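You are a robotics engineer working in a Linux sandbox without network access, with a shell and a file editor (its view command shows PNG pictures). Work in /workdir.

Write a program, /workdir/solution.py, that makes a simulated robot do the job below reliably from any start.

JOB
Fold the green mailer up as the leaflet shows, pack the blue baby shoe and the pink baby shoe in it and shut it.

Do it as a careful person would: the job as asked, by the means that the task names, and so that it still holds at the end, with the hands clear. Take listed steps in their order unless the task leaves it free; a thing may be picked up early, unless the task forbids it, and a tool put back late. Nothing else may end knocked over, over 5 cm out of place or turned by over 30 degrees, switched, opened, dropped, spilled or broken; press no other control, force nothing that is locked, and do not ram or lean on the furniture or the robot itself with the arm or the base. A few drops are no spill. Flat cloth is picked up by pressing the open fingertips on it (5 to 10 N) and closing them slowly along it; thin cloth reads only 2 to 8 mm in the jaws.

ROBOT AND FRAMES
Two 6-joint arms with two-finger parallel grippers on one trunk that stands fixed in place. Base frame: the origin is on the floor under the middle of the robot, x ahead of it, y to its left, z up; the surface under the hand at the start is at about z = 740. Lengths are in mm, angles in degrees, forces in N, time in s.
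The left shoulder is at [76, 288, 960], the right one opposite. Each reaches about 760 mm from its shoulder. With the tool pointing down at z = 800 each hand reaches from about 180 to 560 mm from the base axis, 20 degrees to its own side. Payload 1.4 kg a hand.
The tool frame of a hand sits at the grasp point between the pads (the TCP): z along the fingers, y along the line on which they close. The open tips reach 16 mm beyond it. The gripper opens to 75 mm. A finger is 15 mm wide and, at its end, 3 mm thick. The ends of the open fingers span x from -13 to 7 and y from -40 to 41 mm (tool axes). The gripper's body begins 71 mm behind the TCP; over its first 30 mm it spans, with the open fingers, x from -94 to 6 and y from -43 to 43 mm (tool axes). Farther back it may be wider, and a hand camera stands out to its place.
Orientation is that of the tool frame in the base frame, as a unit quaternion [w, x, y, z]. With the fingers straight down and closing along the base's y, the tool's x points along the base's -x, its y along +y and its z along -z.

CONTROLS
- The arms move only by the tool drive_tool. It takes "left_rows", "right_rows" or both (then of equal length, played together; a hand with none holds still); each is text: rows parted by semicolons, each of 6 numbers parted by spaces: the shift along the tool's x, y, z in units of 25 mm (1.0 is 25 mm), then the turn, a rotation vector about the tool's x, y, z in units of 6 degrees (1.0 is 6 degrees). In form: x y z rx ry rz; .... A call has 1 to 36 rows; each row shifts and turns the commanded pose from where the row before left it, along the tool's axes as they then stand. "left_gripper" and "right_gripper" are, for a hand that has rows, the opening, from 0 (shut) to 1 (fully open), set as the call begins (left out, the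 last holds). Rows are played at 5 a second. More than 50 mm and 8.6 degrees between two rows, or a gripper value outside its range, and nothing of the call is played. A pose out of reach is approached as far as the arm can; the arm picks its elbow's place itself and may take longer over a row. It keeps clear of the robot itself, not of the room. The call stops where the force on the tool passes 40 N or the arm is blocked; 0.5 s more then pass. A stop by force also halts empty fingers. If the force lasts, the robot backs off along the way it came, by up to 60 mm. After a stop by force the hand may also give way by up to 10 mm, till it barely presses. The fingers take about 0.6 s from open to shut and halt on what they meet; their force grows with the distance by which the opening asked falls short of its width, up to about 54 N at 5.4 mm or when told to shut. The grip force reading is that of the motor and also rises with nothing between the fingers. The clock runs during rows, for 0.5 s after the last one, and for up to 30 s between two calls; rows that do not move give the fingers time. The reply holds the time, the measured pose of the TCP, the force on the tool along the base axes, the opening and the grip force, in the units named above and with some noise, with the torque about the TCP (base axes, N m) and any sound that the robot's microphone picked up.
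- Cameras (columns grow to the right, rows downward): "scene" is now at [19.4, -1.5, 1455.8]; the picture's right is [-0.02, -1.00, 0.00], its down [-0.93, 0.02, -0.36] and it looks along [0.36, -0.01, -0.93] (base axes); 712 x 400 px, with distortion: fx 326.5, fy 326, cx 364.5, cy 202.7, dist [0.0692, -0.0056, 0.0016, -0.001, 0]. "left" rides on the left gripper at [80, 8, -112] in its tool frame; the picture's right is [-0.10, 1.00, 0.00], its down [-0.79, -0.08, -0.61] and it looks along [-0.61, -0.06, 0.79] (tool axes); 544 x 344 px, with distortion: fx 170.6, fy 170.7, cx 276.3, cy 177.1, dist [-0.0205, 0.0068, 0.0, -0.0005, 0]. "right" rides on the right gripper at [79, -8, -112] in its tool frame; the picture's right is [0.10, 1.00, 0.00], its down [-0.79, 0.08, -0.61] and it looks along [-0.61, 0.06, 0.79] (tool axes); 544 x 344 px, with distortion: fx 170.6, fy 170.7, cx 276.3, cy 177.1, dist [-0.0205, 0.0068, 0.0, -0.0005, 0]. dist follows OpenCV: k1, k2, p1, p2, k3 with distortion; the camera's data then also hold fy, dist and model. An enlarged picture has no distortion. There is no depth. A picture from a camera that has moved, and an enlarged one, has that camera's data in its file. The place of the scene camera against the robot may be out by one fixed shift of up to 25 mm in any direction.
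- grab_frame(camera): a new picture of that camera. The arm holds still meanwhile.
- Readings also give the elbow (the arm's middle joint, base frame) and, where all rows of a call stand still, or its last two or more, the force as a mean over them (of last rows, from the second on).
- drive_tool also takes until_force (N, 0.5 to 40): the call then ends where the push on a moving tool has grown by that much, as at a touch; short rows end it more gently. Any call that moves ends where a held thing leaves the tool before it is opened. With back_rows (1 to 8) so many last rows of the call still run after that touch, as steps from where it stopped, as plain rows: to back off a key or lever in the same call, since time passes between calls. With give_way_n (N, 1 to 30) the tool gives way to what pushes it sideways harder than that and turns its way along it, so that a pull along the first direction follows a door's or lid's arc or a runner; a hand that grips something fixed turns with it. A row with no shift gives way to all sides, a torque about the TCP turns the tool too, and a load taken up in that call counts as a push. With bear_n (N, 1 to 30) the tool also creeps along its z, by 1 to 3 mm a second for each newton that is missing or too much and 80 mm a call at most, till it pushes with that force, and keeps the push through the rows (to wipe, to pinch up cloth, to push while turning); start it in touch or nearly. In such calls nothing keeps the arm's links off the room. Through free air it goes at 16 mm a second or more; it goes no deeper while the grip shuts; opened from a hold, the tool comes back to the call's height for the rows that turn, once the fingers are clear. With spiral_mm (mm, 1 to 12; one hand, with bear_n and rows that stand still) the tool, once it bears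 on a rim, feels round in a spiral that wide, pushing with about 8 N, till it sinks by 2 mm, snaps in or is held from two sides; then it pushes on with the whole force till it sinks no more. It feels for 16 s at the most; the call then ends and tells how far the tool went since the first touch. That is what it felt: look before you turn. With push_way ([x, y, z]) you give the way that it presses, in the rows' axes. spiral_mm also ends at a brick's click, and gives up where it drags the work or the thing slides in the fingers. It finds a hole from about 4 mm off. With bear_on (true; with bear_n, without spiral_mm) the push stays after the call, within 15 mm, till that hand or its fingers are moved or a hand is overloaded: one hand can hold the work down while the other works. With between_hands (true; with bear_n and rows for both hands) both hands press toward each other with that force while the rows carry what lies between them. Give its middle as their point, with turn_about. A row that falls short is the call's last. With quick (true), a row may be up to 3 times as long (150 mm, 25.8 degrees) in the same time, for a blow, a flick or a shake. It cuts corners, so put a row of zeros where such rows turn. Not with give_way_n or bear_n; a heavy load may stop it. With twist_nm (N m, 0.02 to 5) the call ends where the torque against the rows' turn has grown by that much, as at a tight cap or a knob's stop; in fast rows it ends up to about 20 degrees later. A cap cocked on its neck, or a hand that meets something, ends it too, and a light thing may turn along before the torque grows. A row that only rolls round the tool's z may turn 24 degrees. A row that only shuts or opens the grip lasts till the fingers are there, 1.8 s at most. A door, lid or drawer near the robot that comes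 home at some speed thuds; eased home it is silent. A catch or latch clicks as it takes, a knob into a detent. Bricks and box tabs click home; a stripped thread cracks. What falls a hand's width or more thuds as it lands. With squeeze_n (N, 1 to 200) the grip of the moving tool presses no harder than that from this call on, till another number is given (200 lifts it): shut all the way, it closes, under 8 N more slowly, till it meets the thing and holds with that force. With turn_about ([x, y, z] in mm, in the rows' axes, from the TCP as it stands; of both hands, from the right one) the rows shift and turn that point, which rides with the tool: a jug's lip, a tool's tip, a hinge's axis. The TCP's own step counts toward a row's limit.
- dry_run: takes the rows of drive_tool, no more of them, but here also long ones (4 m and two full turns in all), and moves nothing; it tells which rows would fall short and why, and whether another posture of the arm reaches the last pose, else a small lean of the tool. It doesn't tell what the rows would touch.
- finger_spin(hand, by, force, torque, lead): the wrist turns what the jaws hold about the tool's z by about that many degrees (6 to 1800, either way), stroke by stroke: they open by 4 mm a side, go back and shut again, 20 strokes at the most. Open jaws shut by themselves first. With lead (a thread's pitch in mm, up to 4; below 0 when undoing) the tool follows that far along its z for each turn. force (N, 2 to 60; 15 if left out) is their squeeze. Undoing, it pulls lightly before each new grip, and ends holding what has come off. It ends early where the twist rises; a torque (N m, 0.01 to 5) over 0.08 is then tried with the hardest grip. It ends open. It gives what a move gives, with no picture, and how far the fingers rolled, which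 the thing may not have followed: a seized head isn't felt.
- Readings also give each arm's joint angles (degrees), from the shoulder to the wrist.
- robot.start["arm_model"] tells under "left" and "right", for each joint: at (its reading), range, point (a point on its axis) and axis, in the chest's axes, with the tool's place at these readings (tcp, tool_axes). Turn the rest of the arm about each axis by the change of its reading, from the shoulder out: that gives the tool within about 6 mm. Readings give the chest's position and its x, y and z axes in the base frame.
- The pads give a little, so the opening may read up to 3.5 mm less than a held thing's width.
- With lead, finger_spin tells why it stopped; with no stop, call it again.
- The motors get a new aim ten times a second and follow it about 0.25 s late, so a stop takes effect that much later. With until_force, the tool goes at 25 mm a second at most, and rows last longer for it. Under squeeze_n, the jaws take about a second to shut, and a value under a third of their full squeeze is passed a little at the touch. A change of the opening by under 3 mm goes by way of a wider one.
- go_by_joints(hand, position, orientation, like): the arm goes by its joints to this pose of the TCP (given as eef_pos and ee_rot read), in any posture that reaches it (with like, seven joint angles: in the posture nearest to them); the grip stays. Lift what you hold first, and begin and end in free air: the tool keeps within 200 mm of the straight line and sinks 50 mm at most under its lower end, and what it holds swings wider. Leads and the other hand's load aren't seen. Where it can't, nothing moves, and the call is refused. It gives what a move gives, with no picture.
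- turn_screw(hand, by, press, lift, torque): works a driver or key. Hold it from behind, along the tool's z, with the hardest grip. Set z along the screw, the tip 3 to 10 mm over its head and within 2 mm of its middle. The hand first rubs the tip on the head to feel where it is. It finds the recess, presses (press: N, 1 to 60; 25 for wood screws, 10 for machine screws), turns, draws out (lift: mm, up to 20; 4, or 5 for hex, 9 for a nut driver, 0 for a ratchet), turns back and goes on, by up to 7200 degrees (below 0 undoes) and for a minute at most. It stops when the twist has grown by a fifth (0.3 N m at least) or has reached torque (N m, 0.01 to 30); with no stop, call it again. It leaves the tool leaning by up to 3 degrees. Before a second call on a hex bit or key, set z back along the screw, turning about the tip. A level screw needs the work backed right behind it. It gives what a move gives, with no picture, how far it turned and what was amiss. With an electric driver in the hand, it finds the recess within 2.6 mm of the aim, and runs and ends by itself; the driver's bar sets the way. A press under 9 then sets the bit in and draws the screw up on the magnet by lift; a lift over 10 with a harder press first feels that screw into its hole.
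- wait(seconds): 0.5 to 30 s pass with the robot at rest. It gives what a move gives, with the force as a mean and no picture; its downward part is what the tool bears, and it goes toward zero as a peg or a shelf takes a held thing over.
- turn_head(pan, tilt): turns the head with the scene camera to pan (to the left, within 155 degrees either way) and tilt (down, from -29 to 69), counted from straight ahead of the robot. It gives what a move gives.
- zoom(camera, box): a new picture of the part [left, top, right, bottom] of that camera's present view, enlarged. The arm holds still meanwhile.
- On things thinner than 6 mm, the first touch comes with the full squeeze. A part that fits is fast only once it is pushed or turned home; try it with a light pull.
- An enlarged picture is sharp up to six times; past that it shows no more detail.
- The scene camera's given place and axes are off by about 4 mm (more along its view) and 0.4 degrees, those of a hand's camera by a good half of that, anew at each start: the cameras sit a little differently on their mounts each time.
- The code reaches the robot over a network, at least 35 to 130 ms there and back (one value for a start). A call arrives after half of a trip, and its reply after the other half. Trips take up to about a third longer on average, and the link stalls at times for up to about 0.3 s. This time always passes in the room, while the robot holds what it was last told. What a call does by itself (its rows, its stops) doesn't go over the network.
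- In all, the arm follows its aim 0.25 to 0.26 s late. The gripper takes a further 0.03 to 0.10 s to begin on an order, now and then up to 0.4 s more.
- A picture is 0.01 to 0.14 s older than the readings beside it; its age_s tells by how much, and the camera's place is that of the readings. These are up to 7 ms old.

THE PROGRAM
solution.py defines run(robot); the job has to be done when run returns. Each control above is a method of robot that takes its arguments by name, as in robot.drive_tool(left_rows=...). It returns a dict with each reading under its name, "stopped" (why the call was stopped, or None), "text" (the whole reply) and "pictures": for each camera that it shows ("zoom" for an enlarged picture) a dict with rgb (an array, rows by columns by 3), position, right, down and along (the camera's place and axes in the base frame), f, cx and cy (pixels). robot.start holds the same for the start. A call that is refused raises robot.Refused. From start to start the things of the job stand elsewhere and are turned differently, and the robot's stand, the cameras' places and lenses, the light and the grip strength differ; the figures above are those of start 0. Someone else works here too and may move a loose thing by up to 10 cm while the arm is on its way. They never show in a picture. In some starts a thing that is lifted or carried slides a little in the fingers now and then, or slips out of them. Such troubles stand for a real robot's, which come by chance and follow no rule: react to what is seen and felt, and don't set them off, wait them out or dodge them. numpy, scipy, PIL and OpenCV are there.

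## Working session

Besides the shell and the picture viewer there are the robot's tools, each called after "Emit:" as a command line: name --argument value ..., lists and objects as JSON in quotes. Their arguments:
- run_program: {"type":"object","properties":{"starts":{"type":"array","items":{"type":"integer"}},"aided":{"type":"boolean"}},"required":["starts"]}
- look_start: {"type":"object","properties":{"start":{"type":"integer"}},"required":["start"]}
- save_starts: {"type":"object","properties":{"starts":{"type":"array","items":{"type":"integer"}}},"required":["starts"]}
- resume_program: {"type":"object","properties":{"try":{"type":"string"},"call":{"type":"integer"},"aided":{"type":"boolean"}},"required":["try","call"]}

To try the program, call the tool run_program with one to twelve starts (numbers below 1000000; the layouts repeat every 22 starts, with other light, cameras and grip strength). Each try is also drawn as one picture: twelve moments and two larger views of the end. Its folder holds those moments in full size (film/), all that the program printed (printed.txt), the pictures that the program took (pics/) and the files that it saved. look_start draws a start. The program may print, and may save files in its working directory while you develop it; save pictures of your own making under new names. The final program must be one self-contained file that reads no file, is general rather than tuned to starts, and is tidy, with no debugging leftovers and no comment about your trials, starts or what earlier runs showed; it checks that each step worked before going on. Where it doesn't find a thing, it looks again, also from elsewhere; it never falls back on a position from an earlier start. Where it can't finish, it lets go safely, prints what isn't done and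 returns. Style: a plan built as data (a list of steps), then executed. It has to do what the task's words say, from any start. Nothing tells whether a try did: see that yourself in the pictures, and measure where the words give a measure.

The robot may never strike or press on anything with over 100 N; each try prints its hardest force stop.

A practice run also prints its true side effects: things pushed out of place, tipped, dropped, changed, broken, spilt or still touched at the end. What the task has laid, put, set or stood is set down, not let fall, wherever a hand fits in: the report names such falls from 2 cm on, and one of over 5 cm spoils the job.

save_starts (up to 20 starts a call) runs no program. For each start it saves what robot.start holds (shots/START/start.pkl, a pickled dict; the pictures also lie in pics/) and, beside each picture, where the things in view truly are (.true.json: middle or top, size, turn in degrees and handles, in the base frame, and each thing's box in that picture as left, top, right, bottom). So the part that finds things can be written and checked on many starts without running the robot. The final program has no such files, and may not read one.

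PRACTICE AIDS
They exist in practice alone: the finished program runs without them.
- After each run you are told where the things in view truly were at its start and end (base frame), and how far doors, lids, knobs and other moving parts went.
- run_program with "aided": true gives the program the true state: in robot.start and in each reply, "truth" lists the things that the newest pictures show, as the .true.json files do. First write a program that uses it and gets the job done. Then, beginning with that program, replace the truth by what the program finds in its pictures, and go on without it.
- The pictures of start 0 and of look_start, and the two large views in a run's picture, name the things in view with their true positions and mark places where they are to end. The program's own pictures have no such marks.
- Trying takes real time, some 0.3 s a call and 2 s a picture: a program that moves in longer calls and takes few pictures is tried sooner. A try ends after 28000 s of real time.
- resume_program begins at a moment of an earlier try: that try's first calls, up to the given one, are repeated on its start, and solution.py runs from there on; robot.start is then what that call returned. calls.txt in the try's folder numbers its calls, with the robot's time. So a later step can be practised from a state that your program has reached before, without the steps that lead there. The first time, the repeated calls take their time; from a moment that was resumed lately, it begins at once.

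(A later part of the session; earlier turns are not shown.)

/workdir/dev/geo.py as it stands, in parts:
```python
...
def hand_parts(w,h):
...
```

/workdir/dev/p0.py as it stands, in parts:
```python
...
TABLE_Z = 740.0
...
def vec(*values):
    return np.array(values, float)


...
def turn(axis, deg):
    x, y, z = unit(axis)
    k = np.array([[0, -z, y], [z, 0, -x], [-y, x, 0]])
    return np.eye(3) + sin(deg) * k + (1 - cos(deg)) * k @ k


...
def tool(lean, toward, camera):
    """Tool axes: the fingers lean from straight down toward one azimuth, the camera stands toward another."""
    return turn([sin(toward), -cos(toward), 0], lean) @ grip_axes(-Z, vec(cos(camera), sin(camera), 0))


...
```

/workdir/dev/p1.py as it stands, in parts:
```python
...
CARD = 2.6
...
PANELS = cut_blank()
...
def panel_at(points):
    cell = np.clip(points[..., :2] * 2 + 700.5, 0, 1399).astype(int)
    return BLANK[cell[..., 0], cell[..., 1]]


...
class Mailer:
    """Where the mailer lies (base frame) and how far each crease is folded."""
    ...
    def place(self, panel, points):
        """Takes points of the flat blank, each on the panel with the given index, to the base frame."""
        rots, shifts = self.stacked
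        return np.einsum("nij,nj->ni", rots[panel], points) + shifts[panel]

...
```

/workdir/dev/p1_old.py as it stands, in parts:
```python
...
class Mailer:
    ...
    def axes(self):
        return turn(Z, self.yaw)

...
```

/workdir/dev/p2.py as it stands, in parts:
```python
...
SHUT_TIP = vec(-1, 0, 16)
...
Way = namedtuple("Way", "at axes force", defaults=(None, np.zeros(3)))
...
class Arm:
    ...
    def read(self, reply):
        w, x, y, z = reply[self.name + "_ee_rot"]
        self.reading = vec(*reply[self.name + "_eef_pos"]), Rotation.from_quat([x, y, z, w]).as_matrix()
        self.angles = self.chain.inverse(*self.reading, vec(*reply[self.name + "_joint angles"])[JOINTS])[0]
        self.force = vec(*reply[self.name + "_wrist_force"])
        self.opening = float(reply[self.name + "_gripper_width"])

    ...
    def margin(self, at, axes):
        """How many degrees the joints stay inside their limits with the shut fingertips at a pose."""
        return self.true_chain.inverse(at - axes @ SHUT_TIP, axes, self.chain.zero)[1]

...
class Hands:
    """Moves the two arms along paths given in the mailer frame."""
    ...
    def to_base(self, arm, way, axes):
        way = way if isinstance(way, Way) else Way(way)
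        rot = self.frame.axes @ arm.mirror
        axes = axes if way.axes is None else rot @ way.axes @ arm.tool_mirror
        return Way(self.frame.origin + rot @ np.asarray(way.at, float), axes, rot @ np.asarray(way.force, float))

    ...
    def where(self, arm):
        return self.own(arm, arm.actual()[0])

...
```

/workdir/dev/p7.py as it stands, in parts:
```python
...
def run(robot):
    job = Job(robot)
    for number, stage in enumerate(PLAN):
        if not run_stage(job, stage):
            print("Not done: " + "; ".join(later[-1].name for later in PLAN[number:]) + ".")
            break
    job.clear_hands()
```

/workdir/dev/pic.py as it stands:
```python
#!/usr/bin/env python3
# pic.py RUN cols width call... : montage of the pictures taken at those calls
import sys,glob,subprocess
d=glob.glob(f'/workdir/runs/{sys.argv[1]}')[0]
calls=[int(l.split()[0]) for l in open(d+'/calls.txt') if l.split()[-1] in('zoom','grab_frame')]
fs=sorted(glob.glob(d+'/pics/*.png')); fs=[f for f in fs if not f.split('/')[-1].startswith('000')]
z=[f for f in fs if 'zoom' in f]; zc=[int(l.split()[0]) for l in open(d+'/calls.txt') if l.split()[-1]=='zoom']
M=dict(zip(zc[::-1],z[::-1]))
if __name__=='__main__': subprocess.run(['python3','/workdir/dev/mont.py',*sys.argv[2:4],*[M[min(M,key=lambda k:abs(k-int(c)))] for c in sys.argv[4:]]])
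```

```bash
cd /workdir; grep -n "lay_wing" runs/077_start14/trace.txt | sed -E 's/q\[[^]]*\]//g' | cut -c1-200; grep -A4 "lay the left" runs/077_start14/log.txt | cut -c1-200; grep -i "wing\|lid" runs/077_start14/*.txt | grep -i "turns from" | cut -c1-100; ls runs/077_start14 runs/077_start14/film
```

```text
336:409 896.1 lay_wing | l [102.9  39.3 139.8] e[2.  0.4 0.4] F[0.9 -1.9  0.4] w0  | r [85.3 -11.8  47. ] e[-1.4  1.3 -0.9] F[1.5 -5.2 13.6] w9   
337:410 898.5 lay_wing | l [120.4  74.1 137.2] e[-1.1 -0.   0.3] F[-0.3 -3.6  0.2] w0  | r [85.3 -11.8  47. ] e[-1.5  1.4 -0.9] F[1.3 -4.3 12.5] w9   
338:411 899.9 lay_wing | l [170.   0. 140.] e[2.8 4.6 3.3] F[0.6 1.8 0.5] w0  | r [85.3 -11.8  47. ] e[-1.5  1.4 -0.9] F[3.1 -4.  12.9] w9   
355:432 947.9 lay_wing | l [105.8  46.1 140.7] e[0.6 -0.6 -1. ] F[0.1 -2.  -0.1] w0  | r [83.5 -12.2  47. ] e[-0.2 -1.  -2.1] F[0.6 -1.6  9.2] w9   
356:433 950.1 lay_wing | l [120.4  78.4 136.8] e[-0.2 -0.1 -0.4] F[1.4 -3.5  0.4] w0  | r [83.5 -12.2  47. ] e[-0.1 -1.  -2.1] F[0.6 -0.9  8.6] w9   
357:434 951.5 lay_wing | l [170.  -0. 140.] e[1.3 5.2 0.5] F[-0.3  1.6  0.6] w0  | r [83.5 -12.2  47. ] e[-0.1 -0.9 -2.1] F[1.7 -1.2  9. ] w9   
  FAILED lay the left wing back :: it measures left wing 16 degrees [] [413 902s] 385,19,-88 d(-5,5,-0) fro=90/88 bac=84/84 Lwin=16/14
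    [413]  l aim [229.9 -20.  125. ] err [ 2.4  8.4 -2.8] F [ 0.  -1.5 -0.2] w0
    [413]  r aim [ 85.4 -11.9  47. ] err [-1.5  1.5 -0.8] F [ 0.8 -5.1 12. ] w9
    peek  [414 902s] 385,19,-88 d(-5,5,-0)
  FAILED lay the left wing back :: it measures left wing 14 degrees [] [436 954s] 386,18,-88 d(-5,5,0)
    [436]  l aim [230.  -20.1 125. ] err [ 0.8  2.5 -0.5] F [-1.5 -3.2 -0.1] w0
    [436]  r aim [ 83.4 -12.2  47. ] err [-0.1 -0.8 -2.1] F [-0.7 -2.1  9.3] w9
    peek  [437 954s] 386,18,-88 d(-5,5,0)
runs/077_start14:
calls.txt
ck_10_290.pkl
ck_11_297.pkl
ck_12_315.pkl
ck_13_346.pkl
ck_14_401.pkl
ck_1_4.pkl
ck_2_25.pkl
ck_3_46.pkl
ck_4_130.pkl
ck_5_152.pkl
ck_6_175.pkl
ck_7_198.pkl
ck_8_255.pkl
ck_9_275.pkl
film
film.png
log.txt
look_152.pkl
look_175.pkl
look_198.pkl
look_223.pkl
look_230.pkl
look_255.pkl
look_275.pkl
look_290.pkl
look_297.pkl
look_302.pkl
look_307.pkl
look_315.pkl
look_320.pkl
look_333.pkl
look_338.pkl
look_346.pkl
look_359.pkl
look_364.pkl
look_401.pkl
look_413.pkl
look_421.pkl
look_436.pkl
look_444.pkl
pics
printed.txt
solution.py
trace.txt

runs/077_start14/film:
00_0s.png
01_35s.png
02_77s.png
03_101s.png
04_147s.png
05_210s.png
06_330s.png
07_460s.png
08_576s.png
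09_683s.png
10_854s.png
11_981s.png
```

```bash
cd /workdir; for s in 14 17; do echo == $s; grep -E "raise_side|roll_side|seat" runs/077_start$s/trace.txt | sed -E 's/q\[[^]]*\]//g; s/\| l [^|]*\|/|/' | tr -s ' ' | cut -c1-150 | head -42; done
```

```text
== 14
371 821.5 roll_side>raise_side | r [255. 22. 25.] e[-2.3 -6.5 -4.2] F[0.8 0.4 1.2] w0 
372 822.7 raise_side>touch | r [252. 22. 12.6] e[-2.1 -1.6 -2.9] F[1.4 -0.8 2. ] w0 
375 826.0 raise_side>touch | r [252. 22. 6.6] e[0.2 -2.9 0.1] F[-0.7 -0.4 1.2] w0 
376 827.4 raise_side>touch | r [252. 22. 2.6] e[-0.1 -3.7 0.7] F[0.8 -2.5 6.6] w0 
377 834.1 roll_side>raise_side | r [79.7 22. 126.9] e[5.1 -1.8 -1.1] F[2.6 -2.5 -0.4] w0 
378 835.0 roll_side>raise_side | r [78.6 22. 118. ] e[4.1 -1.8 1.3] F[1.8 -2.1 2.1] w36 
379 836.2 roll_side>raise_side | r [77.6 22. 99. ] e[2.9 -1.8 2.1] F[1.8 -1.8 2.7] w75 
380 838.5 roll_side>raise_side | r [63. 22. 67.7] e[3.4 -1.2 1.9] F[1.1 0.2 3.7] w75 
382 842.8 roll_side>withdraw | r [63. 22. 67.7] e[2.7 -1. 2.3] F[0.1 -0.5 3.2] w75 
383 844.4 roll_side | r [70. 22. 52.1] e[-6.2 2.9 5. ] F[1.9 -1.3 3. ] w75 
384 845.8 roll_side>grip | r [70. 22. 52.1] e[-6. 3.7 5. ] F[1. -1.8 1.9] w60 
385 847.0 roll_side | r [63.4 22. 51. ] e[-3. 3.3 5.3] F[3. -1.5 2.1] w60 
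386 848.4 roll_side>grip | r [63.4 22. 51. ] e[-2.7 3.1 5.2] F[0.3 0.1 2.7] w45 
387 850.0 roll_side | r [64.7 22. 38.6] e[-1.6 2.3 4.5] F[-1.1 0.4 3.1] w45 
388 852.2 roll_side>grip | r [64.7 22. 38.6] e[-1.3 2.3 4.1] F[0.6 0.2 2.2] w38 
389 853.8 roll_side | r [74.8 22. 27.4] e[-3.2 2.8 4.1] F[-0.6 -0.2 3.7] w38 
390 855.9 seat>grip | r [74.8 22. 27.4] e[0.2 2.7 3.3] F[0.1 -0.8 2.5] w8 
391 857.3 seat>grip | r [74.8 22. 27.4] e[0.3 2.6 3.4] F[-1.3 1.7 1.2] w9 
392 858.7 roll_side>seat | r [75.1 24.6 18. ] e[1.6 2.6 4.8] F[1.5 -5.1 9.9] w9 
393 859.9 roll_side>seat | r [75.1 24.6 14. ] e[1.5 3.2 5.9] F[1.6 -2. 9.9] w9 
394 861.1 roll_side>seat | r [75.1 24.6 10. ] e[1. 3.4 7. ] F[1.7 -1.8 11.9] w9 
395 862.3 roll_side>seat | r [75.1 24.6 6. ] e[1.8 4.2 9.2] F[2.9 -10.3 24.5] w9 
396 863.2 roll_side>seat | r [75.1 24.6 4. ] e[2.1 4.2 10. ] F[1.8 -10.2 26.8] w9 
397 864.2 roll_side>seat | r [75.1 24.6 2. ] e[2.3 3.9 10.4] F[1. -10.6 29.8] w9 heard: click, click
398 865.6 roll_side>seat | r [75.1 24.6 16. ] e[0.7 3.3 1.5] F[-1.8 1.7 -0.8] w9 
== 17
345 784.3 roll_side>raise_side | r [255. 22. 25.] e[1.3 -8.5 -2.7] F[1.9 0.6 1.4] w0 
346 785.5 raise_side>touch | r [252. 22. 12.6] e[1.4 -2.3 -0.6] F[0. -1.2 1.4] w0 
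348 787.9 raise_side>touch | r [252. 22. 6.6] e[-0. -0.9 -0.2] F[-0.2 -1.3 1. ] w0 
349 789.3 raise_side>touch | r [252. 22. 2.6] e[0.1 -1. -0.8] F[0.5 -0.3 2.6] w0 
350 790.7 raise_side>touch | r [252. 22. -1.4] e[-0.4 -1.2 2.1] F[5.2 -8.4 15.8] w0 
351 797.4 roll_side>raise_side | r [79.7 22. 126.9] e[2.7 1.2 0.2] F[2.2 -2.3 0.6] w0 
352 798.4 roll_side>raise_side | r [78.6 22. 118. ] e[3. -0.3 1. ] F[0.6 0.5 2.3] w36 
353 799.5 roll_side>raise_side | r [77.6 22. 99. ] e[1.4 1.5 2.1] F[1.1 -1.3 2.9] w75 
354 801.7 roll_side>raise_side | r [63. 22. 67.7] e[2.6 1.2 2.3] F[1.2 -0.3 2.4] w75 
356 806.2 roll_side>withdraw | r [63. 22. 67.7] e[1.8 1.7 1.8] F[0.9 -1.2 3.5] w75 
357 807.8 roll_side | r [70. 22. 52.1] e[-7. 5.4 5.1] F[1.9 -2.3 1. ] w75 
358 809.1 roll_side>grip | r [70. 22. 52.1] e[-7.1 5.2 5.1] F[0.4 -1.7 2.3] w60 
359 810.4 roll_side | r [63.4 22. 51. ] e[-4. 5.2 4.4] F[2.2 -1.9 1.7] w60 
360 811.7 roll_side>grip | r [63.4 22. 51. ] e[-3.2 5.1 3.8] F[1.3 -2.1 1.6] w45 
361 813.3 roll_side | r [64.7 22. 38.6] e[-3.1 5.8 5.7] F[-0.6 -0.2 5.3] w45 
362 814.6 roll_side>grip | r [64.7 22. 38.6] e[-5.5 8.4 7.1] F[0.8 -0.9 2. ] w38 stopped in row 3 (right hand): the held thing left the tool; the comm
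363 815.8 roll_side>grip | r [64.7 22. 38.6] e[-6.3 7.2 6.3] F[3.1 -1.8 5.4] w38 
364 817.9 roll_side | r [74.8 22. 27.4] e[-13.3 10.7 10.2] F[-2.1 -3.1 10. ] w38 
365 819.7 seat>grip | r [74.8 22. 27.4] e[-8.4 10.7 9.7] F[-0.3 -2.1 11.2] w24 
366 821.1 seat>grip | r [74.8 22. 27.4] e[-10.5 12.2 10.2] F[0.9 -4. 12.1] w29 
367 822.9 seat>grip | r [74.8 22. 27.4] e[-6.8 11.9 9.8] F[2.1 -4.1 11.3] w18 
368 824.3 seat>grip | r [74.8 22. 27.4] e[-7.5 12.2 9.9] F[1.1 -4.5 10.1] w20 
369 826.0 seat>grip | r [74.8 22. 27.4] e[-4.2 11.2 8.9] F[0.4 -0.9 8.3] w8 
370 827.5 seat>grip | r [74.8 22. 27.4] e[-4.2 12.1 8.9] F[1.7 -2.9 6.5] w9 
371 829.0 roll_side>seat | r [70.5 34.1 18. ] e[-4.9 16.5 16.4] F[2.6 -7.6 20. ] w8 
372 830.0 roll_side>seat | r [70.5 34.1 16. ] e[-4.9 16.7 17.7] F[2.8 -10.3 24. ] w8 
373 831.0 roll_side>seat | r [70.5 34.1 14. ] e[-5.8 19.6 19.4] F[2.9 -9.1 24.5] w8 
374 832.0 roll_side>seat | r [70.5 34.1 12. ] e[-5.8 19.7 20.6] F[3.4 -10.8 26.7] w8 
375 833.0 roll_side>seat | r [70.5 34.1 10. ] e[-7.2 24.5 22.7] F[3.1 -8.9 24.1] w8 
376 834.0 roll_side>seat | r [70.5 34.1 8. ] e[-7. 24.2 23.6] F[3. -9. 25.8] w8 
377 835.0 roll_side>seat | r [70.5 34.1 6. ] e[-6.5 24. 24. ] F[2.4 -10.3 26.1] w8 
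378 836.0 roll_side>seat | r [70.5 34.1 4. ] e[-6.2 23.8 23.7] F[2. -10.7 27.2] w8 
379 837.0 roll_side>seat | r [70.5 34.1 2. ] e[-6.3 24.6 24.6] F[2.3 -11.7 28.8] w9 
380 838.0 roll_side>seat | r [70.5 34.1 0. ] e[-6.4 25.2 25.3] F[3.2 -10.8 27.7] w9 
381 839.5 roll_side>seat | r [70.5 34.1 -2. ] e[-7.8 28.8 25.6] F[1.7 -7.6 22.7] w9 
382 840.5 roll_side>seat | r [70.5 34.1 -4. ] e[-8.2 29.1 26.5] F[2.2 -4.7 23.5] w9 
383 841.4 roll_side>seat | r [70.5 34.1 -6. ] e[-8. 29.7 27. ] F[1.7 -7.1 23.6] w9 
384 842.4 roll_side>seat | r [70.5 34.1 -8. ] e[-7.6 29.4 27.3] F[2.9 -7. 26.8] w9 
385 843.4 roll_side>seat | r [70.5 34.1 -10. ] e[-7.3 28.7 26.8] F[4.9 -9.4 26.6] w9 
386 844.4 roll_side>seat | r [70.5 34.1 -12. ] e[-7.3 28.7 28.1] F[4.2 -7.8 29.5] w9 
387 846.6 roll_side>seat | r [70.5 34.1 16. ] e[-5.8 16.3 8.7] F[-0.8 1.7 1.7] w9 
```

```bash
cd /workdir; ls runs/077_start17/film runs/072_start17/film runs/071_start17/film; grep -A5 "FAILED fold the right" runs/07[127]_start17/log.txt | cut -c1-330; cat dev/mont.py; grep -E "raise_side|roll_side|seat" runs/072_start17/trace.txt | awk '{print $1,$2}' | sed -n '1p;7p;12p;18p;$p'
```

```text
runs/071_start17/film:
00_0s.png
01_27s.png
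02_66s.png
03_92s.png
04_133s.png
05_171s.png
06_240s.png
07_298s.png
08_422s.png
09_542s.png
10_715s.png
11_766s.png

runs/072_start17/film:
00_0s.png
01_35s.png
02_67s.png
03_96s.png
04_142s.png
05_202s.png
06_285s.png
07_394s.png
08_557s.png
09_659s.png
10_773s.png
11_864s.png

runs/077_start17/film:
00_0s.png
01_38s.png
02_70s.png
03_104s.png
04_153s.png
05_216s.png
06_271s.png
07_380s.png
08_531s.png
09_663s.png
10_778s.png
11_889s.png
runs/072_start17/log.txt:  FAILED fold the right wall over the ears until it clicks :: the right inner wall does not click home ['roll_side:1323'] [368 827s] 407,22,268 d(5,9,0)
runs/072_start17/log.txt-    [368]  l aim [230. -20. 125.] err [ 1.7  0.4 -1.6] F [-0.1 -0.8 -0.1] w0
runs/072_start17/log.txt-    [368]  r aim [73.9 29.4 -4. ] err [ 5.   4.4 12.8] F [  4.5 -12.2  36.2] w15
runs/072_start17/log.txt-    peek  [369 827s] 407,22,268 d(-4,3,0) bac=86/83 RBear=78/90 Rout=0/90 Rtop=0/71 Rinn=15/105
runs/072_start17/log.txt-  FAILED stand the front wall upright :: a move was cut short (right hand out of reach, approached as far as the arm can: row 9 (row 9: the arm would meet the robot's body; short by 28.0 mm a ['take_hold:1047', 'withdraw:1043', 'travel:468', 'move:384', 'move_together:392', 'follow:418'] [377 848s] 257,1
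runs/072_start17/log.txt-    [377]  l aim [230. -20. 125.] err [ 2.1 -0.7 -0.5] F [ 0.1 -0.6  1.6] w0
--
runs/077_start17/log.txt:  FAILED fold the right wall over the ears until it clicks :: a move was cut short (left hand out of reach, approached as far as the arm can: row 8 (row 8: the arm would meet the other arm; short by 4.0 mm and 0. ['roll_side:1350', 'take_hold:1062', 'pin:1090', 'travel:468', 'move:384', 'move_together:39
runs/077_start17/log.txt-    [388]  l aim [ 22.6 -15.6 112.6] err [0. 0. 0.] F [ 2.1 -1.8  0. ] w0
runs/077_start17/log.txt-    [388]  r aim [70.5 34.1 16. ] err [-5.6 15.7  8.6] F [-1.   2.1  1.8] w9
runs/077_start17/log.txt-    peek  [389 849s] 406,19,269 d(-18,-10,-0) tilt1 bac=87/83 RBear=69/90 Rout=0/90 Rtop=0/62 Rinn=15/117
runs/077_start17/log.txt-  FAILED stand the front wall upright :: a move was cut short (right hand out of reach, approached as far as the arm can: row 9 (row 9: the arm would meet the robot's body; short by 24.0 mm a ['take_hold:1060', 'withdraw:1056', 'travel:468', 'move:384', 'move_together:392', 'follow:418'] [397 874s] 277,3
runs/077_start17/log.txt-    [397]  l aim [230. -20. 125.] err [-0.9 -1.5 -0.6] F [-0.9 -0.4  0.1] w0
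#!/usr/bin/env python3
import sys,glob
from PIL import Image,ImageDraw
# mont.py cols width files...
c=int(sys.argv[1]); w=int(sys.argv[2]); fs=[f for a in sys.argv[3:] for f in sorted(glob.glob(a))]
ims=[Image.open(f).convert('RGB') for f in fs]
ims=[i.resize((w,int(i.height*w/i.width)),Image.LANCZOS) for i in ims]
h=max(i.height for i in ims)
W=Image.new('RGB',(w*c,h*((len(ims)+c-1)//c)))
for k,(i,f) in enumerate(zip(ims,fs)):
    ImageDraw.Draw(i).text((3,3),f.split('/')[-1],fill=(255,255,0)); W.paste(i,(w*(k%c),h*(k//c)))
W.save('/workdir/pics/m.png'); print(W.size,len(fs))
339 779.6
346 793.7
352 804.5
358 815.3
368 826.6
```

```bash
cd /workdir; python3 - <<'E'
import sys,glob,subprocess
sys.argv=['x','072_start17']
exec(open('/workdir/dev/pic.py').read().split("if __name__")[0])
a=M[369]
sys.argv=['x','077_start17']
exec(open('/workdir/dev/pic.py').read().split("if __name__")[0])
subprocess.run(['python3','/workdir/dev/mont.py','2','640',M[338],M[389],a])
E
```

```text
(1280, 714) 3
```

View /workdir/pics/m.png

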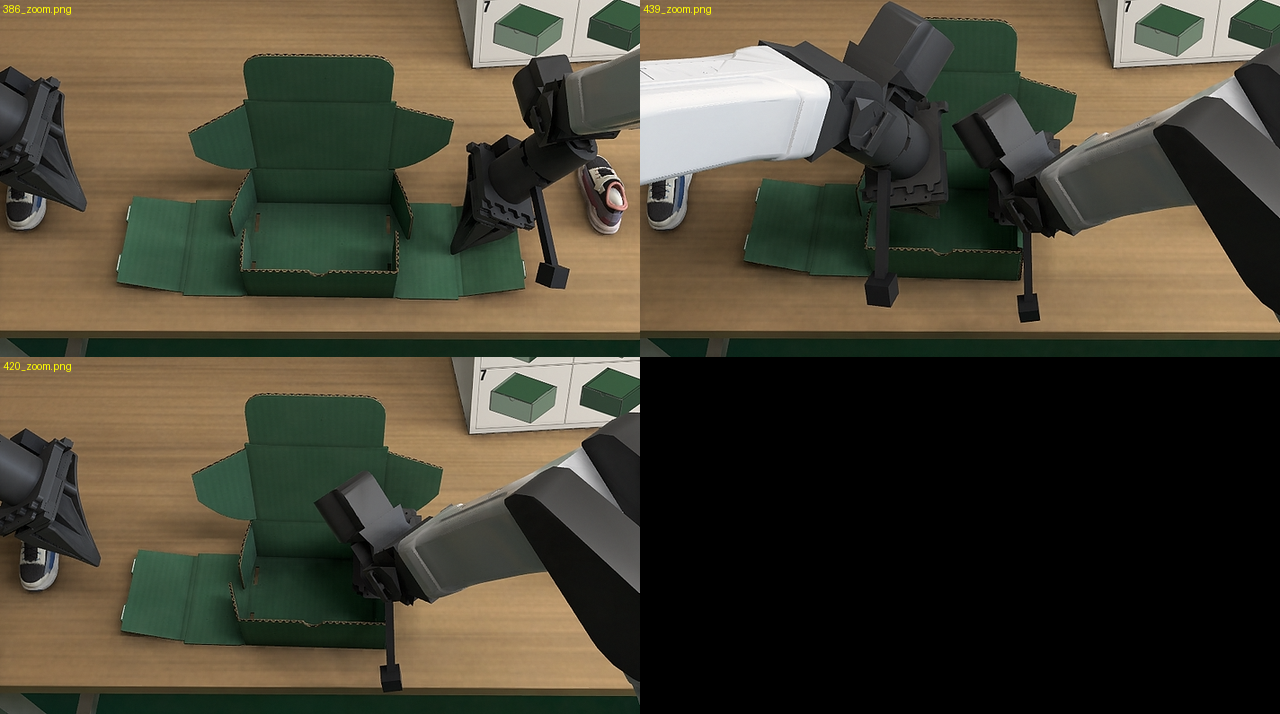

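```bash
cd /workdir/dev; cat fake.py | head -60; cat t18.py | head -60; cat sub.py ld.py
```

```text
# offline kinematic stand-in for the robot: runs the fold steps, records IK margins and hand poses
import pickle,sys,time
for f in ('p0','p1','p2','p3','p4','p5','p6','p7'): exec(open(f'/workdir/dev/{f}.py').read())
np.set_printoptions(precision=1, suppress=True, linewidth=200)
S=pickle.load(open('/workdir/shots/12/start.pkl','rb'))
AFTER={'right inner':15,'left inner':15,'left wing':15,'front':30}
class FakeHands(Hands):
    def drive(s,rows,extra):
        for a in s.both:
            if a.name+'_gripper' in extra: a.opening=max(extra[a.name+'_gripper']*75,40 if extra.get('squeeze_n')==20 else 0)
        for a in rows:
            a.angles=a.told_angles; a.reading=a.told; a.force=-a.aim.force+(5*Z if s.aimed(a)[2]<4 and not a.aim.force.any() else 0)
        if extra.get('pace')==4 or True: s.heard+='click'
    def wait(s,t): pass
LOG=[]; cur=[None]
def row_to(self,way):
    q,m=self.true_chain.inverse(way.at-way.axes@self.tip,way.axes,self.told_angles)
    if m>-90: self.told_angles=q
    self.told=self.chain.forward(self.told_angles)[:2]
    j=np.argmin(np.minimum(q-self.chain.limits[:,0],self.chain.limits[:,1]-q))
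    LOG.append((cur[0],self.name,m,j,way.at-way.axes@self.tip,way.axes,self.opening,dict(cur[1].mailer.folds))); return np.zeros(6)
Arm.row_to=row_to
class R: start=S
def play(x,y,yaw=-90):
    LOG.clear(); job=Job(R); job.hands=FakeHands(R); job.mailer=job.hands.frame=Mailer(x,y,yaw); cur[:]=['park',job]; job.park()
    job.look=lambda d=None: setattr(job.hands,'frame',job.mailer)
    for stage in PLAN[4:]:
        for step in stage:
            if not step.hold: continue
            cur[0]=step.name; arm=getattr(job.hands,step.hand)
            job.withdraw(arm); job.take_hold(job.hands.other(arm),step.hold); step.work[0](job,arm,*step.work[1:]); job.withdraw(arm)
            new={k:{10:15,9:15,20:30,25:35,70:87,40:58,72:87,76:80,84:88,78:90,75:91,30:50}[v] for k,v in step.least.items()}
            job.mailer=job.mailer.changed(folds=new)
    return job
def worst():
    W={}
    for n,a,m,j,at,*_ in LOG:
        if m<W.get(n,(999,))[0]: W[n]=(round(m),a[0],j+1,at)
    return W
if __name__=='__main__':
    t=time.time(); play(402,10); print(len(LOG),time.time()-t)
    for k,v in worst().items(): print('%-55s'%k,*v)
exec(open('fake.py').read().split("if __name__")[0])
for x,y in ((377,85),(402,10)):
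    play(x,y); print(x,y)
    for k,v in worst().items():
        if v[0]<14: print('%-55s'%k,*v)
def sub(f,*pairs):
    s=open('/workdir/dev/'+f).read()
    for a,b in pairs:
        assert s.count(a)==1,(f,a,s.count(a)); s=s.replace(a,b)
    open('/workdir/dev/'+f,'w').write(s)
import pickle,sys,glob,io
for f in ('p0','p1','p2','p3','p4','p5','p6','p7'): exec(open(f'/workdir/dev/{f}.py').read())
np.set_printoptions(precision=1, suppress=True, linewidth=200)
class Up(pickle.Unpickler):
    def persistent_load(s,k): return None if k=='robot' else eval(k)
def load(run,n): return Up(open(glob.glob(f'/workdir/runs/{run}/ck_{n}_*.pkl')[0],'rb')).load()
import json
from PIL import Image
def shot(run,call):
    d=glob.glob(f'/workdir/runs/{run}')[0]
    z=sorted(glob.glob(d+'/pics/*zoom.png')); zc=[int(l.split()[0]) for l in open(d+'/calls.txt') if l.split()[-1]=='zoom']
    M=dict(zip(zc[::-1],z[::-1])); f=M[call]; j=json.load(open(f[:-3]+'json')); j['rgb']=np.array(Image.open(f).convert('RGB')); return j
def draw(pic,m,name='/workdir/pics/m.png',k=2):
    im=cv2.resize(pic.rgb.astype(np.uint8),None,fx=k,fy=k,interpolation=cv2.INTER_CUBIC)
    r=m.edges(pic.eye)
    for p in pic.project(m.place(r.panel,r.at)): cv2.circle(im,tuple(np.round((p+0.5)*k-0.5).astype(int)),1,(255,0,0),-1)
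    if name: cv2.imwrite(name,im[:,:,::-1])
    return im
```

```bash
cd /workdir/dev; cat > col.py <<'E'
exec(open('/workdir/dev/fake.py').read().split("if __name__")[0])
A=vec
def rot(a,d): return turn(a,d)
exec(open('/workdir/dev/geo.py').read())
G=np.mgrid[-240:240:2.0,-140:330:2.0,0:1].reshape(3,-1).T; PI=panel_at(G); G=G[PI>=0]+CARD/2*Z; PI=PI[PI>=0]
NAMES=list(PANELS)
def gaps(way,folds,opening=0,tip=SHUT_TIP,lim=8):
    m=Mailer(0,0,0,folds); P=m.place(PI,G)-TABLE_Z*Z
    L=(P-(way.at-way.axes@tip))@way.axes; out={}
    for n,pts in hand_parts(opening,'right').items():
        H=ConvexHull(pts).equations; d=(L@H[:,:3].T+H[:,3]).max(1)-1.3
        n=n[0]+n[-1] if n[0]=='f' else n
        for k in np.unique(PI[d<lim]):
            i=np.where(PI==k)[0]; j=i[d[i].argmin()]; key=(NAMES[k])
            if key not in out or d[j]<out[key][0]: out[key]=(d[j],n,P[j])
    return '; '.join('%s:%s %.0f z%.0f'%(k,v[1],v[0],v[2][2]) for k,v in out.items())
def margins(way):
    r=[]
    for x,y in ((377,85),(402,10),(385,-10)):
        h=Hands(R); h.frame=Mailer(x,y,-90)
        for a in h.both:
            w=h.to_base(a,way,None); r.append(round(a.margin(w.at,w.axes)))
    return r
E
cat > t22.py <<'E'
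exec(open('/workdir/dev/col.py').read())
def swing(angle,way):
    along, behind = turn(Z, -way * angle) @ U, turn(Z, -way * angle) @ V * way
    marks=(0,60,90,150)
    lean,toward,camera=(np.interp(angle,marks,v) for v in T[way])
    return Way(vec(84.2, 65 * way, 15) + 44 * along + 5 * behind, tool(lean,toward,camera))
T={1:((55,55,52,50),(155,174,160,112),(-115,-96,-95,-100)), -1:((55,55,52,36),(178,178,178,180),(-92,-92,-95,-118))}
for way in (1,-1):
    for a in (-28,0,30,60,75,90,105,120,135,150,156):
        f={'front':88,'back':87,'right inner':15,'left inner':15,'right wing':19,'right front ear':-10,'right back ear':88}
        f['right back ear' if way>0 else 'right front ear']=max(a,-10)
        w=swing(a,way); print(way,a,w.at,margins(w),gaps(w,f))
E
python3 t22.py
```

```text
1 -28 [120.7  90.1  15. ] [36, 50, 41, 43, 43, 41] right back ear:f1 -4 z43
1 0 [128.2  70.   15. ] [36, 50, 41, 42, 42, 41] right back ear:f0 -5 z30; right inner:body 7 z17
1 30 [124.8  47.3  15. ] [33, 44, 36, 38, 38, 36] right back ear:f0 -2 z19; right inner:body 7 z16
1 60 [110.5  29.4  15. ] [33, 40, 34, 35, 35, 34] right back ear:f0 -1 z18
1 75 [100.4  23.8  15. ] [35, 46, 39, 40, 40, 39] right back ear:f0 0 z16; right outer:f0 7 z1
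1 90 [89.2 21.  15. ] [39, 51, 45, 46, 47, 45] base:f0 7 z1; right back ear:f0 1 z16; right outer:f0 7 z1; right wing:body 6 z112
1 105 [77.6 21.2 15. ] [37, 46, 44, 45, 40, 39] base:f0 6 z1; right back ear:f0 1 z16; right wing:body -7 z122
1 120 [66.5 24.4 15. ] [29, 44, 39, 41, 37, 35] base:f0 5 z1; right back ear:f0 1 z19; right wing:body -4 z120
1 135 [56.6 30.4 15. ] [26, 46, 38, 40, 37, 34] base:f0 5 z1; right back ear:f0 0 z19; right wing:body 2 z116
1 150 [48.6 38.7 15. ] [27, 52, 41, 44, 40, 37] base:f0 5 z1; right back ear:f0 -0 z21; right wing:body 5 z116
1 156 [46.  42.5 15. ] [28, 53, 42, 45, 41, 38] base:f0 5 z1; right back ear:f0 -0 z20; right wing:body 2 z116
-1 -28 [120.7 -90.1  15. ] [34, 35, 33, 34, 34, 33] right front ear:f1 -5 z35
-1 0 [128.2 -70.   15. ] [34, 39, 33, 34, 34, 33] right front ear:f0 -4 z30; right inner:body 7 z16
-1 30 [124.8 -47.3  15. ] [34, 38, 33, 34, 34, 33] right front ear:f0 -4 z25; right inner:body 8 z16
-1 60 [110.5 -29.4  15. ] [33, 39, 34, 34, 34, 34] right front ear:f0 -0 z17
-1 75 [100.4 -23.8  15. ] [35, 41, 35, 36, 36, 35] right front ear:f0 1 z17
-1 90 [ 89.2 -21.   15. ] [36, 43, 37, 38, 38, 37] right front ear:f0 1 z17
-1 105 [ 77.6 -21.2  15. ] [40, 47, 42, 42, 43, 42] base:f0 8 z1; right front ear:f0 -0 z17; right back ear:f0 4 z31; right wing:body 7 z96
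-1 120 [ 66.5 -24.4  15. ] [44, 51, 46, 47, 47, 46] base:f0 7 z1; right front ear:f0 -1 z17; right back ear:f1 -1 z37; right wing:body 1 z102
-1 135 [ 56.6 -30.4  15. ] [48, 55, 50, 51, 51, 50] base:f0 7 z1; right front ear:f0 -2 z19; right back ear:f1 -5 z45; right wing:body2 -3 z102
-1 150 [ 48.6 -38.7  15. ] [50, 50, 54, 55, 55, 54] base:f0 7 z1; right front ear:f0 -2 z18; right back ear:f1 -5 z53; right wing:body2 -3 z102
-1 156 [ 46.  -42.5  15. ] [49, 50, 54, 55, 55, 53] base:f0 7 z1; right front ear:f0 -2 z18; right back ear:f1 -5 z57; front:f1 5 z42; right wing:body -1 z90
```

```bash
cd /workdir/dev; cat > t23.py <<'E'
exec(open('/workdir/dev/col.py').read())
HULL=[ConvexHull(p).equations for p in hand_parts(0,'right').values()]
def clear(way,P,ear):
    L=(P-(way.at-way.axes@SHUT_TIP))@way.axes
    d=np.min([(L@H[:,:3].T+H[:,3]).max(1) for H in HULL],0)-1.3
    d=d+np.where(P[:,2]<3,6,0)
    return min(d[~ear].min(), (d[ear&(P[:,2]>50)]).min()+4)
for way in (1,-1):
  for a in (75,90,105,120,135,150):
    f={'front':89,'back':88,'right inner':15,'left inner':15,'right wing':20,'right front ear':-10,'right back ear':88}
    nm='right back ear' if way>0 else 'right front ear'; f[nm]=a
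    P=(Mailer(0,0,0,f).place(PI,G)-TABLE_Z*Z)[::3]; ear=PI[::3]==NAMES.index(nm); k=(P[:,0]>0)&(P[:,2]<200); P=P[k]; ear=ear[k]
    along, behind = turn(Z, -way * a) @ U, turn(Z, -way * a) @ V * way
    at=vec(84.2, 65 * way, 15) + 44 * along + 5 * behind
    res=[]
    for lean in range(25,66,10):
      for toward in (range(100,181,12) if way>0 else range(150,200,8)):
        for cam in range(-170,-69,12):
            w=Way(at,tool(lean,toward,cam)); res.append((round(clear(w,P,ear),1),lean,toward,cam))
    res.sort(reverse=True)
    print(way,a,[(r,min(margins(Way(at,tool(*r[1:]))))) for r in res[:6]])
E
time python3 t23.py | sed 's/np.float64//g'
```

```text
1 75 [(((14.1), 45, 160, -110), 45), (((14.1), 45, 148, -122), 41), (((13.6), 45, 172, -110), 43), (((13.2), 55, 160, -98), 35), (((13.1), 45, 136, -122), 33), (((13.0), 55, 148, -110), 38)]
1 90 [(((14.4), 45, 136, -134), 31), (((14.2), 55, 172, -98), 33), (((13.8), 45, 148, -122), 40), (((13.4), 55, 136, -122), 27), (((13.1), 55, 148, -110), 36), (((12.8), 45, 160, -122), 46)]
1 105 [(((14.3), 45, 136, -134), 31), (((13.9), 55, 160, -110), 36), (((13.1), 55, 136, -122), 27), (((12.0), 65, 136, -110), 11), (((11.5), 65, 136, -122), 9), (((11.4), 55, 124, -98), 20)]
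1 120 [(((13.0), 55, 148, -122), 36), (((11.7), 65, 148, -110), 22), (((11.5), 65, 160, -98), 28), (((11.3), 35, 136, -170), 0), (((11.1), 65, 136, -122), 10), (((10.9), 55, 136, -134), 27)]
1 135 [(((12.4), 55, 136, -134), 29), (((10.4), 35, 136, -170), -1), (((9.2), 45, 136, -146), 23), (((8.9), 65, 160, -110), 28), (((8.9), 55, 112, -98), 21), (((8.2), 45, 100, -110), 28)]
1 150 [(((9.6), 55, 112, -110), 23), (((9.3), 55, 100, -86), 25), (((9.2), 35, 112, -170), -2), (((9.0), 55, 112, -98), 23), (((7.6), 55, 112, -74), 24), (((7.6), 45, 136, -158), 11)]
-1 75 [(((14.2), 35, 166, -110), 46), (((14.1), 45, 150, -122), 31), (((14.0), 45, 174, -98), 43), (((14.0), 45, 158, -110), 37), (((13.9), 35, 174, -110), 52), (((13.8), 45, 166, -110), 44)]
-1 90 [(((14.2), 45, 150, -122), 31), (((14.1), 45, 158, -110), 38), (((13.6), 55, 166, -98), 34), (((13.4), 55, 150, -110), 28), (((13.2), 45, 150, -110), 31), (((13.0), 25, 190, -170), 6)]
-1 105 [(((13.6), 55, 150, -110), 27), (((13.4), 25, 174, -170), 2), (((12.9), 25, 166, -170), 1), (((12.6), 25, 182, -170), 3), (((12.4), 55, 150, -98), 27), (((12.3), 25, 182, -158), 16)]
-1 120 [(((12.7), 65, 150, -110), 13), (((11.8), 65, 158, -86), 22), (((11.5), 65, 158, -98), 21), (((11.3), 35, 166, -146), 24), (((11.3), 35, 158, -146), 23), (((11.3), 25, 174, -158), 13)]
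-1 135 [(((10.5), 35, 190, -170), 2), (((10.2), 35, 182, -158), 13), (((9.5), 65, 166, -86), 26), (((9.4), 35, 174, -146), 23), (((9.3), 35, 182, -146), 25), (((8.7), 55, 158, -110), 31)]
-1 150 [(((8.2), 35, 198, -170), 2), (((6.5), 55, 166, -110), 36), (((6.5), 35, 190, -146), 25), (((6.4), 35, 190, -158), 13), (((6.3), 65, 166, -98), 26), (((5.6), 55, 166, -98), 36)]
real	0m44.110s
user	1m23.650s
sys	0m0.160s
```

```bash
cd /workdir/dev; sed -i 's/marks=(0,60,90,150)/marks=(0,50,90,125,150)/; s/^T=.*/T={1:((55,)*5,(155,172,150,138,114),(-115,-98,-112,-122,-110)), -1:((55,)*5,(178,178,160,158,168),(-92,-92,-106,-110,-110))}/; s/(-28,0,30,60,75,90,105,120,135,150,156)/(30,50,70,90,105,120,135,150,156)/' t22.py; python3 t22.py
```

```text
1 30 [124.8  47.3  15. ] [33, 43, 36, 37, 37, 36] right back ear:f0 -2 z19; right inner:body 7 z16
1 50 [116.3  34.5  15. ] [33, 40, 34, 35, 35, 34] right back ear:f0 -1 z17
1 70 [103.9  25.4  15. ] [35, 49, 40, 41, 41, 40] right back ear:f0 -1 z16; right outer:f0 8 z1
1 90 [89.2 21.  15. ] [38, 42, 43, 43, 39, 39] base:f0 7 z1; right back ear:f0 -0 z16
1 105 [77.6 21.2 15. ] [33, 39, 40, 41, 36, 35] base:f0 7 z1; right back ear:f0 -0 z16
1 120 [66.5 24.4 15. ] [30, 37, 38, 39, 35, 34] base:f0 7 z1; right back ear:f0 1 z16
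1 135 [56.6 30.4 15. ] [25, 38, 34, 35, 32, 31] base:f0 6 z1; right back ear:f0 1 z19; right wing:body -1 z120
1 150 [48.6 38.7 15. ] [23, 46, 36, 39, 35, 33] base:f0 5 z1; right back ear:f0 0 z21
1 156 [46.  42.5 15. ] [24, 46, 37, 39, 36, 34] base:f0 5 z1; right back ear:f0 -0 z20; right front ear:stalk 7 z71
-1 30 [124.8 -47.3  15. ] [34, 38, 33, 34, 34, 33] right front ear:f0 -4 z25; right inner:body 8 z16
-1 50 [116.3 -34.5  15. ] [34, 39, 33, 34, 34, 33] right front ear:f0 -1 z19
-1 70 [103.9 -25.4  15. ] [33, 44, 36, 38, 38, 36] right front ear:f0 1 z17; right outer:f0 8 z1
-1 90 [ 89.2 -21.   15. ] [36, 39, 40, 41, 36, 36] right front ear:f0 0 z17; base:f0 8 z1
-1 105 [ 77.6 -21.2  15. ] [36, 40, 40, 40, 36, 36] right front ear:f0 -1 z17; base:f0 8 z1
-1 120 [ 66.5 -24.4  15. ] [33, 40, 38, 39, 35, 34] right front ear:f0 -2 z17
-1 135 [ 56.6 -30.4  15. ] [35, 42, 40, 41, 37, 36] right front ear:f0 -2 z15; right back ear:f1 7 z49
-1 150 [ 48.6 -38.7  15. ] [35, 45, 41, 43, 40, 39] right front ear:f0 -2 z18; right back ear:f1 5 z51; base:f0 8 z1; front:f1 7 z20
-1 156 [ 46.  -42.5  15. ] [35, 44, 41, 43, 39, 38] front:f1 3 z24; right front ear:f0 -3 z16; right back ear:f1 6 z55; base:f0 8 z1
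```

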